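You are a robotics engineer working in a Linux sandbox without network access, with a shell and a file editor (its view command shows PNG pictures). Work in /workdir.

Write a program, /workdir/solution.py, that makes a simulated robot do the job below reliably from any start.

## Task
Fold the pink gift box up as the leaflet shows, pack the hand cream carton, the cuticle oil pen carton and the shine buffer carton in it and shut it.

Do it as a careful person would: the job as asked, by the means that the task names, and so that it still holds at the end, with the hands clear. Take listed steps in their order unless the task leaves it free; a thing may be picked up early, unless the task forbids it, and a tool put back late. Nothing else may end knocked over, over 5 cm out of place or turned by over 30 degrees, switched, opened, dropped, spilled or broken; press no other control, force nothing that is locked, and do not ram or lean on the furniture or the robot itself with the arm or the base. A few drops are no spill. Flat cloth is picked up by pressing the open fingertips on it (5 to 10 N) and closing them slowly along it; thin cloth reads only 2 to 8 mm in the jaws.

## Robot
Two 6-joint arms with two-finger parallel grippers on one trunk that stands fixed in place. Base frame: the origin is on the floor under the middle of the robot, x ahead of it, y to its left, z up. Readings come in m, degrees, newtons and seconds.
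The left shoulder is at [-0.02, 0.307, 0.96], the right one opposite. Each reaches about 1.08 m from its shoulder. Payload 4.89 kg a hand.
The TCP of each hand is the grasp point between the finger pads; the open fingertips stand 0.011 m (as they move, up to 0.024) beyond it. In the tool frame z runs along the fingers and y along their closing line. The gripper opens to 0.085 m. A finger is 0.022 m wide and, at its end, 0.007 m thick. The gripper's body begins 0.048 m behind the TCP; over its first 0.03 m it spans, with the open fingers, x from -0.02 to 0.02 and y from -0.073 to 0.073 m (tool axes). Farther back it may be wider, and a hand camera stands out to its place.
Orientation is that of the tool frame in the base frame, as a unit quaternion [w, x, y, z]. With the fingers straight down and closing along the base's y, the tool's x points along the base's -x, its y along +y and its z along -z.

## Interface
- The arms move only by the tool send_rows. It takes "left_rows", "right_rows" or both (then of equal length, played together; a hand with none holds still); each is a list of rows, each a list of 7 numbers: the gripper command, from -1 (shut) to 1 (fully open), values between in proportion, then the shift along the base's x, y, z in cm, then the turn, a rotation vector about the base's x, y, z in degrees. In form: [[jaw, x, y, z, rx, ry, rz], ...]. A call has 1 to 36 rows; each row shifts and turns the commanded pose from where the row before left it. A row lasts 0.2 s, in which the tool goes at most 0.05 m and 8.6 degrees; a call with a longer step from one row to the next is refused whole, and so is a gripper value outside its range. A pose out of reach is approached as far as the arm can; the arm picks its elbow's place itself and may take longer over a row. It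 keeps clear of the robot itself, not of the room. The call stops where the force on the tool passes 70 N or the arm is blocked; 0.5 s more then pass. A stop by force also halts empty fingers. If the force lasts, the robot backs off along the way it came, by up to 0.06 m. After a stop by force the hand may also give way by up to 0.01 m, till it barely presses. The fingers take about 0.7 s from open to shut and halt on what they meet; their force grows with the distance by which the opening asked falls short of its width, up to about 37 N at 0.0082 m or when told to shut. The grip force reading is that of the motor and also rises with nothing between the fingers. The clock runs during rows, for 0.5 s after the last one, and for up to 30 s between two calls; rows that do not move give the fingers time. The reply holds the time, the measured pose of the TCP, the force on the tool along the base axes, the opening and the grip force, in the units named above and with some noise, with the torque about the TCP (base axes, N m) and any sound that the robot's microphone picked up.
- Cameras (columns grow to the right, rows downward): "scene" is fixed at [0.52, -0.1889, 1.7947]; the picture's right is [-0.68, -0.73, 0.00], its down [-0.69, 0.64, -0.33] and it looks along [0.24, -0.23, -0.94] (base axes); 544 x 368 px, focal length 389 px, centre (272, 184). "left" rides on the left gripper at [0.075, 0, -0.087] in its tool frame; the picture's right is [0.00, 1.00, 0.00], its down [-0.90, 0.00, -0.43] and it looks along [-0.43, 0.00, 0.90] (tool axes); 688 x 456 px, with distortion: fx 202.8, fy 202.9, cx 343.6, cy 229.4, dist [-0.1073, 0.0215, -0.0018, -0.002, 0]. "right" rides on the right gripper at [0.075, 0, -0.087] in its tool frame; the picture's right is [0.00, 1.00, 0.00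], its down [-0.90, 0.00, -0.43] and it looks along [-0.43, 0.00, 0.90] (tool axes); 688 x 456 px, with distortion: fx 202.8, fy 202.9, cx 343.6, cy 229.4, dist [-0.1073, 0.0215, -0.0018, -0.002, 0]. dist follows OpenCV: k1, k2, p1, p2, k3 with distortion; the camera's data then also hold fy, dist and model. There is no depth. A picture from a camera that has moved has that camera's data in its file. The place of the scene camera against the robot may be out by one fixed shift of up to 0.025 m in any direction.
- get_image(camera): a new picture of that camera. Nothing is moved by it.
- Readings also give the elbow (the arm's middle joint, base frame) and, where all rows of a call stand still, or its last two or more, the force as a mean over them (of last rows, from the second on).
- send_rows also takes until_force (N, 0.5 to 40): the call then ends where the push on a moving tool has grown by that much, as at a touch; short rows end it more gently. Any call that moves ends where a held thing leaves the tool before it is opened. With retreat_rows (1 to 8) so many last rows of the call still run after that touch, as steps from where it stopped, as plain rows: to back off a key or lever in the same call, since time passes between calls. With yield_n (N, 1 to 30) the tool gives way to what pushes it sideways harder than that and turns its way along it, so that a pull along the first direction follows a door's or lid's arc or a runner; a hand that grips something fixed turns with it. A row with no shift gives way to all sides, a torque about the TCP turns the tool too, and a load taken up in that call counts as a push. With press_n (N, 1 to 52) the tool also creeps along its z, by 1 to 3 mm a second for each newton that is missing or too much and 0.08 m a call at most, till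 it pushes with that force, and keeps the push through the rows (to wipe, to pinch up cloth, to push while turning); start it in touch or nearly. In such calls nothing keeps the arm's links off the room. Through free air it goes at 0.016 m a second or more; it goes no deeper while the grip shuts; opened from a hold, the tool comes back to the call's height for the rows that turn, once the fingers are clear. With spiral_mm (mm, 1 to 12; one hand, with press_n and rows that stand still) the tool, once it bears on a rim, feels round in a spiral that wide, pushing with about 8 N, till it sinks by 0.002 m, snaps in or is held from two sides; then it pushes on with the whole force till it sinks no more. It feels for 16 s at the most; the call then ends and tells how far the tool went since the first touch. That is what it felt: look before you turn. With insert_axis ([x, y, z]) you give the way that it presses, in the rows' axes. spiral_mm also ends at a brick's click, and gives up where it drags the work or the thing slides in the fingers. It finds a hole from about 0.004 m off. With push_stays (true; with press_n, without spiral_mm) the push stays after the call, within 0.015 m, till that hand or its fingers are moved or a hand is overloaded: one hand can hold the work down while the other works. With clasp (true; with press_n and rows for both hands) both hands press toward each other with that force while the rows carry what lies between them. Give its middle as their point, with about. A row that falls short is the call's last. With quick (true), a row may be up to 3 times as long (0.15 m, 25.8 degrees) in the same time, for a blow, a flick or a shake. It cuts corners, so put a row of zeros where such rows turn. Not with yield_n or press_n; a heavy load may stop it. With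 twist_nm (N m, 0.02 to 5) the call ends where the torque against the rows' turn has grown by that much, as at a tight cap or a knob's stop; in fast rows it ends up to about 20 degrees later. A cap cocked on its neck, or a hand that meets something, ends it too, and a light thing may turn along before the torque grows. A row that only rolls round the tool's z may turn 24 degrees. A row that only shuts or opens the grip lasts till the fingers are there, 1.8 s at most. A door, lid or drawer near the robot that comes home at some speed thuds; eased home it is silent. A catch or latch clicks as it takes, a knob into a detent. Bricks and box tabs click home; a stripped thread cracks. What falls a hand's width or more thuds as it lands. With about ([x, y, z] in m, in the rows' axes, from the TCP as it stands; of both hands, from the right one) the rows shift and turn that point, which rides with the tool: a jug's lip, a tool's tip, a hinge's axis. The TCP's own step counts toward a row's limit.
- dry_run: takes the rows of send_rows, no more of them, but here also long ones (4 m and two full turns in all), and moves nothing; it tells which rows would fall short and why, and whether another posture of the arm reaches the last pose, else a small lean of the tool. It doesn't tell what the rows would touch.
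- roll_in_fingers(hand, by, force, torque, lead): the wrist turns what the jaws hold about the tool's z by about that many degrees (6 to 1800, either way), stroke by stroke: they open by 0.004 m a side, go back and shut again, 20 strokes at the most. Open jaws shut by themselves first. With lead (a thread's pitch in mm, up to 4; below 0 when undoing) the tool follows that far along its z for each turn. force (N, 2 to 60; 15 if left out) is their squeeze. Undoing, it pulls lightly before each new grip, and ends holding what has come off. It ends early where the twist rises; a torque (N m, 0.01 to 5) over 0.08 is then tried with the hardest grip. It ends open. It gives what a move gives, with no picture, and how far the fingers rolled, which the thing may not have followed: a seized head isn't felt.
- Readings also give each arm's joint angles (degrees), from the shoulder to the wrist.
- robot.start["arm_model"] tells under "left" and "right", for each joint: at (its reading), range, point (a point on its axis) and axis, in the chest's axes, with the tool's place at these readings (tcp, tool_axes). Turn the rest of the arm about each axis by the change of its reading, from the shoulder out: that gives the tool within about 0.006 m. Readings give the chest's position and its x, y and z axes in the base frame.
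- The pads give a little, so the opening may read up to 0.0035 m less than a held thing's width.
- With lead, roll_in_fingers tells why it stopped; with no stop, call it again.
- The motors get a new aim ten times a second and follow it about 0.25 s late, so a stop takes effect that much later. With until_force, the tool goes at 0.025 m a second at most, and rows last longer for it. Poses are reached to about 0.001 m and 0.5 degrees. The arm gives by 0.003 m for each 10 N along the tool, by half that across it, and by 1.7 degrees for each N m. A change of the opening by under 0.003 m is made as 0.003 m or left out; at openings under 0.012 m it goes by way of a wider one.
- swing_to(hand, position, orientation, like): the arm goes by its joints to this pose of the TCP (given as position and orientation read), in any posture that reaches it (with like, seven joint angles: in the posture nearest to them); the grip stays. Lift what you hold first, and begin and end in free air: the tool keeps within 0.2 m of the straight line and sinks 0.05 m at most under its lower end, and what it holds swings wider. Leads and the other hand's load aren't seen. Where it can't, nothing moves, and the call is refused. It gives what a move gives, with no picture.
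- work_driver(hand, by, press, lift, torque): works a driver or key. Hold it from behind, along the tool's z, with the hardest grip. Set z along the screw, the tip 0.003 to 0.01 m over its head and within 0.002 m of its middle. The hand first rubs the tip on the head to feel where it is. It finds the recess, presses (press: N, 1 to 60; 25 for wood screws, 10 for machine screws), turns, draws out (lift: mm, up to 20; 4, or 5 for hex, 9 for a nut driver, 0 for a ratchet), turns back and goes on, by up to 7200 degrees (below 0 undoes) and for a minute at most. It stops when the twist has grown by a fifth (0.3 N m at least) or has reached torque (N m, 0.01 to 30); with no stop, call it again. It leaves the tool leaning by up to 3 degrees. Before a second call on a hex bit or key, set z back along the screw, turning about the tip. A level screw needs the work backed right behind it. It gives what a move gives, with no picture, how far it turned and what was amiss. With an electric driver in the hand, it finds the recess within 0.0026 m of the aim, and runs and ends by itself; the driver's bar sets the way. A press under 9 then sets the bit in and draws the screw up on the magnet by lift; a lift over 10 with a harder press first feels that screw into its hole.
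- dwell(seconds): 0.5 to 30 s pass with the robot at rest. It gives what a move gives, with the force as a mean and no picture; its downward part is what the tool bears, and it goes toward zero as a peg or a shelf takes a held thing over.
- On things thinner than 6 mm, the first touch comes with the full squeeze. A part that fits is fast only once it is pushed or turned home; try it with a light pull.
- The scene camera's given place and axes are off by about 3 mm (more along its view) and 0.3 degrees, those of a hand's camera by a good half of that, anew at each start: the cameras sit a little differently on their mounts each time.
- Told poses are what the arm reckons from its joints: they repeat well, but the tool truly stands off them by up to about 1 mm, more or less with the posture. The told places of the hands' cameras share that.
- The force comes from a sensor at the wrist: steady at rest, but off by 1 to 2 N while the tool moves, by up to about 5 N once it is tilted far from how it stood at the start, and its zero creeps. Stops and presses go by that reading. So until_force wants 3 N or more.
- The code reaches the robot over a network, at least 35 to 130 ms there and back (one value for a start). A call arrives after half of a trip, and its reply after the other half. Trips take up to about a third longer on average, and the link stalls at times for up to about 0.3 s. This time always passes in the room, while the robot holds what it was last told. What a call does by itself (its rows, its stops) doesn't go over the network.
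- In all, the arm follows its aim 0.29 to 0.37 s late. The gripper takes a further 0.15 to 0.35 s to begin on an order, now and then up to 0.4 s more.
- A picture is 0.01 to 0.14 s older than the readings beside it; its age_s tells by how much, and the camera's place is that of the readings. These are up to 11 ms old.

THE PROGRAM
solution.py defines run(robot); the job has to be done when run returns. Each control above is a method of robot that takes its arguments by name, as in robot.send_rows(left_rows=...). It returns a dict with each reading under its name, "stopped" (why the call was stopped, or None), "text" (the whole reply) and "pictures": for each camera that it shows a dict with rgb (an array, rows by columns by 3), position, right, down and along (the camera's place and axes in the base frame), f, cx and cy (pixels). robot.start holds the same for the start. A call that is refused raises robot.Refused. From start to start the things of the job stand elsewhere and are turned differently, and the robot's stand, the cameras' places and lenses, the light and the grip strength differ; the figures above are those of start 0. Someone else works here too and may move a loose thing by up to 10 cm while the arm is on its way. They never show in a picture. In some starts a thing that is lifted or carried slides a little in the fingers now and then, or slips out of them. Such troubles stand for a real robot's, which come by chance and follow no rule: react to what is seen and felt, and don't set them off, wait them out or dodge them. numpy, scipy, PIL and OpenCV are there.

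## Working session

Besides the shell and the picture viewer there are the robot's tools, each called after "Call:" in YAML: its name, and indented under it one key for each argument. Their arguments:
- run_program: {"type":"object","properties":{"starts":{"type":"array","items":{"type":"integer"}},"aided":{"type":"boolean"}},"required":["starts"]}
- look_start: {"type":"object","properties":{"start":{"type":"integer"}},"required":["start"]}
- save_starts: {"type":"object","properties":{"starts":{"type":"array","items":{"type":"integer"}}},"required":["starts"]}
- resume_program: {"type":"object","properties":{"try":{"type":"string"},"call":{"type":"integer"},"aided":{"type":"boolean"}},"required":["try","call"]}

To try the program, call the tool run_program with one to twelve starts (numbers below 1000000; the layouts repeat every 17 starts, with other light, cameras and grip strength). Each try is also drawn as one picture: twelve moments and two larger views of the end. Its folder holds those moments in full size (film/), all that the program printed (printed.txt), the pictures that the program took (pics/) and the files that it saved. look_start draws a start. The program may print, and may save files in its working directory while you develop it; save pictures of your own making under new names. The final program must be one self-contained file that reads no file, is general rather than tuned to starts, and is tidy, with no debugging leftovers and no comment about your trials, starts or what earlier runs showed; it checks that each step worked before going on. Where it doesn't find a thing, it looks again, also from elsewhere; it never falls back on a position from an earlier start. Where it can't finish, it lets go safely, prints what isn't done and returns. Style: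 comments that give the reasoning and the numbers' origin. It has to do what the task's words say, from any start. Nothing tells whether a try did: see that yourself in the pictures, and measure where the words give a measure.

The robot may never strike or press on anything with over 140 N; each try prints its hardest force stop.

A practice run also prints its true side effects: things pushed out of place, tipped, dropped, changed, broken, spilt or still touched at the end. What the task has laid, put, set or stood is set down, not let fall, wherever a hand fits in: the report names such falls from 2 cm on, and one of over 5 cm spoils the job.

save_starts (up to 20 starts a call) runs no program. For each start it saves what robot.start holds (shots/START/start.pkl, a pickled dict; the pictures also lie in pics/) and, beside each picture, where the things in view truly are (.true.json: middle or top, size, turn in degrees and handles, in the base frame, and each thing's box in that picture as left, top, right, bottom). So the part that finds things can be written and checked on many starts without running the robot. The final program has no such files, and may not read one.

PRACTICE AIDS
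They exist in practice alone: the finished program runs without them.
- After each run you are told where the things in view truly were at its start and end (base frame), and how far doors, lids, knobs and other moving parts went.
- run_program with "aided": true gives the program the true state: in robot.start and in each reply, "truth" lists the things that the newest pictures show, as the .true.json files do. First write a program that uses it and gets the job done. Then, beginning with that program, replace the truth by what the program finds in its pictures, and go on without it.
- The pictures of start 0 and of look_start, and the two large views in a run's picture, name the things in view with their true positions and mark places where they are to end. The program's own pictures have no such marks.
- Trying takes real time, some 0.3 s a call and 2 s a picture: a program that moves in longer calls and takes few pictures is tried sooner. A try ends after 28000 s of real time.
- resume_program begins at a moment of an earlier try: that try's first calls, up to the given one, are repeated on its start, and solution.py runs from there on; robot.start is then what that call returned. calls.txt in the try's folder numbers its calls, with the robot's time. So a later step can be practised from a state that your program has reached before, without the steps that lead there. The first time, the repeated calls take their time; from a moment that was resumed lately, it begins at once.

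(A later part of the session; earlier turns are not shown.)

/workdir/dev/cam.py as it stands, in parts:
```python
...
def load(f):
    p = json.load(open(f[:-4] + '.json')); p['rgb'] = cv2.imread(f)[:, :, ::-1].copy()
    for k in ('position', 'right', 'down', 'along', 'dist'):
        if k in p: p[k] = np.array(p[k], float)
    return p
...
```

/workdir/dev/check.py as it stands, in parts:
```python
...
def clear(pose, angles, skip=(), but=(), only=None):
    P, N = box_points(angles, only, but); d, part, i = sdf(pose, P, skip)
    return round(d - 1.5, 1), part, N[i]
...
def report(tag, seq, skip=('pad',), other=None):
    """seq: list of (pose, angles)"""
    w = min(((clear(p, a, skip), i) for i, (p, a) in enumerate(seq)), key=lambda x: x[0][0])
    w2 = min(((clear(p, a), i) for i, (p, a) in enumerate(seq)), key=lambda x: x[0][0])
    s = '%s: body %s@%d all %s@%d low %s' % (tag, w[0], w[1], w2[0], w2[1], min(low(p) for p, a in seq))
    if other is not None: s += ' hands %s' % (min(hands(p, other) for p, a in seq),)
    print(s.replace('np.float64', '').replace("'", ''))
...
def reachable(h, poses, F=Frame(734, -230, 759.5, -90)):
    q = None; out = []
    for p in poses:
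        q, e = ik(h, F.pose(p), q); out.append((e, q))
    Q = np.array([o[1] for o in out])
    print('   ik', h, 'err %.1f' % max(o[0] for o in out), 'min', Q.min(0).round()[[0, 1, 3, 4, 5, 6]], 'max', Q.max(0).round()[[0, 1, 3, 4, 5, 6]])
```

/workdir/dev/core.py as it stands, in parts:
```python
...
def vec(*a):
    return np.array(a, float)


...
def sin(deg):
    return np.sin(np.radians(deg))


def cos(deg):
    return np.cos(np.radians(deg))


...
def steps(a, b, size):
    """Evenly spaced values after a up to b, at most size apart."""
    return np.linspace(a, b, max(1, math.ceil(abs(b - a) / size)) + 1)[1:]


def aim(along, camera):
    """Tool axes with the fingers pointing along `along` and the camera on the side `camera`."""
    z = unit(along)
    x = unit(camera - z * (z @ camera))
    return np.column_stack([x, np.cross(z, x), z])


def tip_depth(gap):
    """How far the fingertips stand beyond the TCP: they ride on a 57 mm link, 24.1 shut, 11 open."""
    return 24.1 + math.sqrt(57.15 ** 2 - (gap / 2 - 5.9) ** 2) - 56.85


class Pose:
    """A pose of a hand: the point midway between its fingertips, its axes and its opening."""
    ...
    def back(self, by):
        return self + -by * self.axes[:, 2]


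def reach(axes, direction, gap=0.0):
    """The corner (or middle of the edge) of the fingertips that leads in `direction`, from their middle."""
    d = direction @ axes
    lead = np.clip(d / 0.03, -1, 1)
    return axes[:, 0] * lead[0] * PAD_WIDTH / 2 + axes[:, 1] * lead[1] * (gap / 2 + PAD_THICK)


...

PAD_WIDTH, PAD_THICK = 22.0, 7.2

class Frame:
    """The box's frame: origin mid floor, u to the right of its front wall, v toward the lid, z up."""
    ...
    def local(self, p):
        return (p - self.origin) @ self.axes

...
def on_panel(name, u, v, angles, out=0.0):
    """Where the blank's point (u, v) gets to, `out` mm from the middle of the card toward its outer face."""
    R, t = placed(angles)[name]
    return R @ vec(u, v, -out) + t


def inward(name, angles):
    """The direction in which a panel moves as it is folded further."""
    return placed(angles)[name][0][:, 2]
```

```bash
cd /workdir; cat dev/check.py; cat dev/base.py; cat dev/dbg.py; cat dev/mont.py
```

```text
import pickle, sys
exec(open('/workdir/dev/core.py').read())
def seg_box(a, b, hx, ht):
    a, b = vec(0, *a), vec(0, *b); z = unit(b - a); x = vec(1, 0, 0)
    return ((a + b) / 2, np.column_stack([x, np.cross(z, x), z]), vec(hx, ht, np.linalg.norm(b - a) / 2 + ht * 0.6))
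def abox(x0, x1, y0, y1, z0, z1):
    return (vec(x0 + x1, y0 + y1, z0 + z1) / 2, np.eye(3), abs(vec(x1 - x0, y1 - y0, z1 - z0)) / 2)
def hand_boxes(gap):
    h, t = gap / 2, tip_depth(gap); B = {}
    drv = np.array([np.interp(gap, [0, 42, 85], [56, 65, 66]), np.interp(gap, [0, 42, 85], [-64, -76, -89])])
    for s in (1, -1):
        B['pad%d' % s] = abox(-11, 11, s * h, s * (h + 7.2), t - 37.5, t)
        B['foll%d' % s] = abox(-8, 8, s * (h + 7), s * (h + 12), t - 40, t - 6)
        B['knuck%d' % s] = seg_box((s * (h + 8), t - 44), (s * (h + 26), t - 49), 13.5, 6)
        B['coup%d' % s] = seg_box((s * (h + 26), t - 49), (s * drv[0], drv[1]), 13.5, 6)
        B['link%d' % s] = seg_box((s * (h + 8), t - 46), (s * 13, -82), 19.5, 5.5)
        B['drv%d' % s] = seg_box((s * 30, -85), (s * drv[0], drv[1]), 12, 7)
    B['palm'] = abox(-15, 15, -22, 22, -95, -48); B['palm2'] = abox(-20, 20, -42, 42, -95, -70)
    B['cam'] = abox(64, 98, -20, 20, -117, -80); B['arm'] = abox(37, 66, -8, 8, -127, -103); B['block'] = abox(-56, -32, -20, 20, -125, -80)
    for k in range(2):
        Rk = rot(Z, 45 * k); B['base%d' % k] = (vec(0, 0, -131), Rk, vec(37.5, 17, 39)); B['base%d' % (k + 2)] = (vec(0, 0, -131), Rk, vec(17, 37.5, 39))
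        B['wrist%d' % k] = (vec(0, 0, -235), Rk, vec(42, 19, 65)); B['wrist%d' % (k + 2)] = (vec(0, 0, -235), Rk, vec(19, 42, 65))
    return B
def sdf(pose, P, skip=()):
    q = (P - pose.tcp) @ pose.axes; best = (1e9, None, None)
    for n, (c, R, h) in hand_boxes(pose.gap).items():
        if n.rstrip('-0123') in skip: continue
        d = abs((q - c) @ R) - h; d = np.linalg.norm(np.maximum(d, 0), axis=1) + np.minimum(d.max(1), 0)
        i = d.argmin()
        if d[i] < best[0]: best = (d[i], n, i)
    return best
def hand_points(pose):
    g = np.array(np.meshgrid(*[np.linspace(-1, 1, 4)] * 3)).reshape(3, -1).T; N = []; P = []
    for n, (c, R, h) in hand_boxes(pose.gap).items(): P.append(c + (g * h) @ R.T); N += [n] * len(g)
    return pose.tcp + np.vstack(P) @ pose.axes.T, N
_S = {}
for n, (_, _, _, o) in PANELS.items():
    o = np.array(o, float); pts = []
    for a, b in zip(o, np.roll(o, -1, 0)): pts += list(np.linspace(a, b, int(np.linalg.norm(b - a) / 2) + 2))
    for u in np.arange(o[:, 0].min(), o[:, 0].max(), 4):
        for v in np.arange(o[:, 1].min(), o[:, 1].max(), 4):
            if cv2.pointPolygonTest(o.astype(np.float32), (float(u), float(v)), False) > 0: pts.append((u, v))
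    _S[n] = np.c_[np.array(pts), np.zeros(len(pts))]
def box_points(angles, only=None, but=()):
    T = placed(angles); P = []; N = []
    for n, s in _S.items():
        if n in but or (only and n not in only): continue
        P.append(s @ T[n][0].T + T[n][1]); N += [n] * len(s)
    return np.vstack(P), N
def clear(pose, angles, skip=(), but=(), only=None):
    P, N = box_points(angles, only, but); d, part, i = sdf(pose, P, skip)
    return round(d - 1.5, 1), part, N[i]
def low(pose):
    P, N = hand_points(pose); m = np.array([not n.startswith(('pad', 'foll')) for n in N]); i = np.where(m)[0][P[m, 2].argmin()]
    return round(P[i, 2] + 1.5, 1), N[i]
def hands(a, b):
    P, N = hand_points(b); d, part, i = sdf(a, P); return round(d, 1), part, N[i]
def report(tag, seq, skip=('pad',), other=None):
    """seq: list of (pose, angles)"""
    w = min(((clear(p, a, skip), i) for i, (p, a) in enumerate(seq)), key=lambda x: x[0][0])
    w2 = min(((clear(p, a), i) for i, (p, a) in enumerate(seq)), key=lambda x: x[0][0])
    s = '%s: body %s@%d all %s@%d low %s' % (tag, w[0], w[1], w2[0], w2[1], min(low(p) for p, a in seq))
    if other is not None: s += ' hands %s' % (min(hands(p, other) for p, a in seq),)
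    print(s.replace('np.float64', '').replace("'", ''))
MODEL = pickle.load(open('/workdir/shots/10/start.pkl', 'rb'))['arm_model']
def fk(h, q):
    m = MODEL[h]; p = np.array(m['tcp']); R = np.array(m['tool_axes']).T
    for j in (6, 5, 4, 3, 1, 0):
        r = rot(m['axis'][j], q[j] - m['at'][j]); c = np.array(m['point'][j]); p = c + r @ (p - c); R = r @ R
    return (p + [0, 0, 0.96]) * 1000, R
def ik(h, pose, q0=None):
    m = MODEL[h]; q0 = np.array(m['at'] if q0 is None else q0, float); J = [0, 1, 3, 4, 5, 6]
    def f(x):
        q = q0.copy(); q[J] = x; p, R = fk(h, q)
        return np.r_[p - pose.tcp, 200 * Rotation.from_matrix(R @ pose.axes.T).as_rotvec()]
    lo, hi = np.array(m['range'])[J].T
    r = least_squares(f, np.clip(q0[J], lo + 1e-3, hi - 1e-3), bounds=(lo, hi)); q = q0.copy(); q[J] = r.x
    return q, np.linalg.norm(r.fun)
def reachable(h, poses, F=Frame(734, -230, 759.5, -90)):
    q = None; out = []
    for p in poses:
        q, e = ik(h, F.pose(p), q); out.append((e, q))
    Q = np.array([o[1] for o in out])
    print('   ik', h, 'err %.1f' % max(o[0] for o in out), 'min', Q.min(0).round()[[0, 1, 3, 4, 5, 6]], 'max', Q.max(0).round()[[0, 1, 3, 4, 5, 6]])
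import math, time
import numpy as np
import cv2
from scipy.spatial.transform import Rotation as Rot

def unit(v):
    v = np.asarray(v, float)
    return v / np.linalg.norm(v)

def rot(axis, deg):
    return Rot.from_rotvec(unit(axis) * math.radians(deg)).as_matrix()

def quat_to_R(q):
    return Rot.from_quat([q[1], q[2], q[3], q[0]]).as_matrix()

def R_to_quat(R):
    q = Rot.from_matrix(R).as_quat()
    return [float(q[3]), float(q[0]), float(q[1]), float(q[2])]

def tool_R(z, y):
    z = unit(z); y = np.asarray(y, float); y = unit(y - z * (y @ z))
    return np.column_stack([np.cross(y, z), y, z])

class Rig:
    def __init__(s, robot):
        s.robot = robot
        s.last = robot.start
        s.p = {}; s.R = {}; s.jaw = {}
        for h in ('left', 'right'):
            s.sync(h)
            s.jaw[h] = float(np.clip(s.last[h + '_finger_gap'] / 0.0425 - 1, -1, 1))
    def sync(s, h):
        s.p[h] = np.array(s.last[h + '_position']); s.R[h] = quat_to_R(s.last[h + '_orientation'])
    def rows(s, h, way, step=0.04, turn=8.0):
        p, R, jaw = s.p[h], s.R[h], s.jaw[h]
        out = []
        for w in way:
            p2 = p if w[0] is None else np.asarray(w[0], float)
            R2 = R if w[1] is None else w[1]
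            if len(w) > 2 and w[2] is not None: jaw = float(np.clip(w[2] / 0.0425 - 1, -1, 1))
            rv = np.degrees(Rot.from_matrix(R2 @ R.T).as_rotvec())
            n = max(1, math.ceil(np.linalg.norm(p2 - p) / step), math.ceil(np.linalg.norm(rv) / turn))
            if len(w) > 3: n = max(n, w[3])
            for i in range(n):
                out.append([jaw] + list((p2 - p) * 100 / n) + list(rv / n))
            p, R = p2, R2
        s.p[h], s.R[h], s.jaw[h] = p, R, jaw
        return [[float(x) for x in r] for r in out]
    def go(s, left=None, right=None, step=0.04, turn=8.0, **kw):
        rows = {h: s.rows(h, w, step, turn) for h, w in (('left', left), ('right', right)) if w}
        n = max(len(r) for r in rows.values())
        for h, r in rows.items():
            r += [[s.jaw[h], 0, 0, 0, 0, 0, 0]] * (n - len(r))
        for i in range(0, n, 36):
            s.last = s.robot.send_rows(**{h + '_rows': r[i:i + 36] for h, r in rows.items()}, **kw)
            if s.last['stopped']:
                print('STOPPED', s.last['stopped'])
                for h in rows: s.sync(h)
                break
        return s.last

SHORT = {'front wall':'F','back wall':'B','lid':'LID','tuck flap':'T','left front ear':'lfe','right front ear':'rfe','left back ear':'lbe','right back ear':'rbe',
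 'left outer wall':'lo','left wall top':'lt','left inner wall':'li','right outer wall':'ro','right wall top':'rt','right inner wall':'ri','left lid wing':'lw','right lid wing':'rw'}
def tr(r):
    out = []
    T = {t['name']: t for t in r.get('truth', [])}
    b = T.get('pink gift box')
    if b: out.append('box %s %s t%s' % (b['centre'], b['yaw'], b['tilt']))
    for n, k in SHORT.items():
        t = T.get('pink gift box ' + n)
        if t and abs(t['now']) > 0.5: out.append('%s=%g' % (k, t['now']))
    return ' '.join(out)
def show(tag, r):
    s = tag
    if 'left_force' in r:
        s += ' L%s R%s' % (r['left_force'], r['right_force'])
    print(s, tr(r), r['stopped'] or '')
def ang(r, n):
    return [t for t in r['truth'] if t['name'] == 'pink gift box ' + n][0]['now']
def true_frame(r):
    b = [t for t in r['truth'] if t['name'] == 'pink gift box'][0]
    return np.array([b['centre'][0], b['centre'][1], 0.7595]), rot([0, 0, 1], b['yaw'])
import sys,glob,cv2,numpy as np,os
# mont.py RUN [cols] [scale] names...
run=sorted(glob.glob('/workdir/runs/%s*'%sys.argv[1]))[-1] if sys.argv[1]!='-' else sorted(glob.glob('/workdir/runs/*'))[-1]
cols=int(sys.argv[2]); sc=float(sys.argv[3])
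fs=[]
for p in sys.argv[4:]:
    if ':' in p:
        p,a,b=p.split(':'); l=[f for f in sorted(glob.glob(run+'/pics/'+p+'.png')) if not os.path.basename(f).startswith('000')]; fs+=l[int(a or 0):int(b) if b else None]
    else: fs+=sorted(glob.glob(run+'/pics/'+p+'.png'))+sorted(glob.glob(run+'/'+p+'.png'))
ims=[]
for f in fs:
    im=cv2.imread(f)
    if os.environ.get('ROT') and 'scene' not in f: im=cv2.rotate(im,cv2.ROTATE_180)
    if os.environ.get('CROP') and 'scene' in f:
        x0,y0,x1,y1=map(int,os.environ['CROP'].split(',')); im=im[y0:y1,x0:x1]
    im=cv2.resize(im,(int(688*sc),int(456*sc)),interpolation=cv2.INTER_CUBIC if sc>=0.8 else cv2.INTER_AREA)
    cv2.putText(im,os.path.basename(f)[:-4],(4,16),0,0.5,(0,255,255),1); ims.append(im)
while len(ims)%cols: ims.append(ims[0]*0)
cv2.imwrite('/tmp/a.png',np.vstack([np.hstack(ims[i:i+cols]) for i in range(0,len(ims),cols)])); print(run,len(fs))
```

View /workdir/start0/pics/000_scene.png

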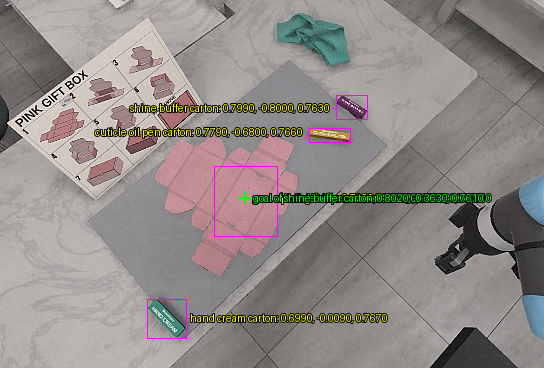

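```bash
cd /workdir; cat > /tmp/l.py <<'E'
import json,glob
for s in range(17):
    T={}
    for f in glob.glob('shots/%d/pics/*.true.json'%s):
        j=json.load(open(f)); j=j if isinstance(j,list) else j.get('things',j)
        for t in j: T[t['name']]=t
    def c(n):
        t=T.get(n); 
        return '-' if not t else '%d,%d,%d/%d'%(*[round(1000*x) for x in t['centre']],t.get('yaw',0))
    print(s,'box',c('pink gift box'),'HC',c('hand cream carton'),'pen',c('cuticle oil pen carton'),'buf',c('shine buffer carton'),'board',c('gift board'))
print(sorted(T)); print(T['pink gift box']); print([t for n,t in T.items() if 'lid' in n][:1]); print([t for n,t in T.items() if 'leaf' in n])
E
python3 /tmp/l.py; cat dev/e11.py; cat runs/012_start2/printed.txt | head -50
```

```text
0 box 798,-364,759/-71 HC 699,-9,767/-174 pen 779,-680,766/-142 buf 799,-800,763/-168 board -
1 box 765,-328,759/-106 HC 758,14,767/-135 pen 694,-696,766/177 buf 894,-610,766/106 board -
2 box 765,-300,759/-90 HC 697,-27,767/90 pen 905,-545,766/-176 buf 868,-681,766/173 board -
3 box 762,-229,759/-106 HC 828,108,767/171 pen 751,-678,765/-97 buf 690,-533,766/168 board 850,-274,754/-92
4 box 786,-369,759/-118 HC 661,-69,767/73 pen 679,-710,766/-116 buf 794,-724,766/-140 board -
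5 box 774,-352,759/-105 HC 687,87,767/-51 pen 732,-645,766/151 buf 874,-678,766/-35 board -
6 box 819,-269,759/-49 HC 680,28,767/-126 pen 803,-618,766/71 buf 680,-686,766/-43 board -
7 box 794,-209,759/-133 HC 684,59,767/123 pen 710,-630,766/178 buf 853,-659,766/98 board -
8 box 811,-283,759/-128 HC 857,20,767/-158 pen 919,-598,766/143 buf 767,-677,764/1 board -
9 box 766,-310,759/-91 HC 727,-40,767/-146 pen 750,-577,766/-26 buf 866,-678,766/147 board -
10 box 734,-215,759/-91 HC 786,140,767/76 pen 742,-612,766/35 buf 876,-611,766/-82 board -
11 box 815,-225,759/-91 HC 754,127,767/-80 pen 717,-549,766/-33 buf 924,-575,766/6 board -
12 box 759,-323,759/-112 HC 740,34,767/150 pen 806,-596,766/-176 buf 898,-682,766/-49 board -
13 box 809,-314,759/-89 HC 836,38,767/-27 pen 855,-587,766/173 buf 975,-559,766/-138 board -
14 box 824,-277,759/-75 HC 823,87,767/172 pen 917,-594,766/3 buf 769,-566,766/156 board -
15 box 763,-264,759/-91 HC 846,59,767/28 pen 890,-652,766/-177 buf 912,-568,766/97 board -
16 box 825,-271,759/21 HC 711,99,766/143 pen 849,-711,761/-4 buf 719,-571,766/120 board -
['cuticle oil pen carton', 'hand cream carton', 'pink gift box', 'pink gift box back wall', 'pink gift box inside', 'pink gift box left back ear', 'pink gift box left front ear', 'pink gift box left inner wall', 'pink gift box left lid wing', 'pink gift box left outer wall', 'pink gift box left wall top', 'pink gift box lid', 'pink gift box right lid wing', 'pink gift box tuck flap', 'shine buffer carton']
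{'name': 'pink gift box', 'centre': [0.825, -0.271, 0.759], 'size': [0.176, 0.103, 0.003], 'yaw': 21.0, 'tilt': 0, 'foot_top_z': [0.758, 0.761], 'box': [194, 256, 271, 312]}
[{'name': 'pink gift box left lid wing', 'centre': [0.673, -0.156, 0.759], 'handles': [[0.649, -0.155, 0.759]], 'moves': 'turns', 'axis': [-0.36, 0.93, 0.0], 'pivot': [0.695, -0.15, 0.759], 'now': 0.0, 'shut_open': [90.0, 0.0], 'box': [253, 219, 293, 252]}]
[]
def run(robot):
    g = Rig(robot)
    def st(tag, r, h='right'): print(tag, 'F', np.round(r[h + '_force'] - F0, 1), tr(r)[4:].replace(', 0.759', ''))
    F0 = np.zeros(3)
    r = robot.get_image(camera='right')
    c, B = true_frame(r)
    U, V, Z = B.T
    g.go(right=[(g.p['right'] - V * 0.045 + Z * 0.03, None)]); g.go(right=[(None, None, 0, 5), (g.p['right'] - Z * 0.035, None)])
    g.go(left=[(g.p['left'] + Z * 0.008, None), (g.p['left'] + Z * 0.008 + V * 0.028 - U * 0.03, None)])
    r = robot.send_rows(left_rows=[[-1, 0, 0, 0, 0, 0, 0]] * 14, press_n=20, push_stays=True); g.last = r; g.sync('left')
    H = c + U * 0.055 - V * 0.0515
    RR = tool_R(V - 1.5 * Z, -V)
    off = RR @ [0, 0, 0.0241]
    def at(d, rad=0.05):
        a = math.radians(d); e = -V * math.cos(a) + Z * math.sin(a); n = V * math.sin(a) + Z * math.cos(a)
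        zt, yt = RR[:, 2], RR[:, 1]
        return H + e * rad - n * (0.0015 + 0.005 * abs(n @ yt)) - off
    g.go(right=[(at(50), RR)])
    r = robot.dwell(seconds=1); st('zero', r); F0 = np.array(r['right_force'])
    robot.get_image(camera='right')
    cur = 50
    def to(d):
        nonlocal cur
        n = max(1, int(abs(d - cur) / 5))
        r = g.go(right=[(at(x), None) for x in np.linspace(cur, d, n + 1)[1:]] + [(None, None, None, 4)]); cur = d
        st('to %d' % d, r); return r['stopped'] or np.linalg.norm(r['right_force'] - F0) > 15
    for d in (121, 55, 121, 55, 135, 60, 150, 65, 160, 165, 70, 170, 175, 180, 70):
        if to(d): to(60); break
        if d in (160,): robot.get_image(camera='right')
    robot.get_image(camera='right'); robot.get_image(camera='left')
zero F [-0.3 -2.1  1.9] [0.736, -0.299] -95.0 t0 F=64.2
to 121 F [-2.9 -0.7  0.1] [0.736, -0.299] -95.0 t0 F=118.3
to 55 F [-5.1 -0.3  8.2] [0.737, -0.3] -95.0 t0 F=58.8
to 121 F [-2.6 -1.1  0. ] [0.737, -0.3] -95.0 t0 F=117.7
to 55 F [-4.3 -0.6  7.6] [0.737, -0.3] -95.0 t0 F=58.1
to 135 F [-1.8 -1.1  1.5] [0.737, -0.3] -95.0 t0 F=131.8
to 60 F [-3.7 -0.2  6.4] [0.737, -0.3] -95.0 t0 F=62.6
to 150 F [-6.4  0.7  8.1] [0.738, -0.3] -95.0 t0 F=144 lfe=-20.3 rfe=-20.3
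to 65 F [ 0.  -0.3  0. ] [0.738, -0.3] -95.0 t0 F=79.3 lfe=-6.1 rfe=-6.1
to 160 F [-6.  -1.1 11.6] [0.738, -0.3] -95.0 t0 F=150.6 lfe=-41.4 rfe=-41.4
to 165 F [-2.8  0.4  8.2] [0.738, -0.3] -95.0 t0 F=157.8 lfe=-66.8 rfe=-66.8
to 70 F [ 0.5  0.1 -0.4] [0.738, -0.3] -95.0 t0 F=89.2 lfe=-31.5 rfe=-31.5
to 170 F [-4.9 -1.8 13.3] [0.739, -0.3] -95.0 t0 F=159.9 lfe=-73.9 rfe=-73.9
to 175 F [-7.2 -0.4 18.8] [0.739, -0.3] -95.0 t0 F=161 lfe=-77.4 rfe=-77.4
to 60 F [ 0.4 -0.1 -0.3] [0.739, -0.3] -95.0 t0 F=94.3 lfe=-40.2 rfe=-40.2
```

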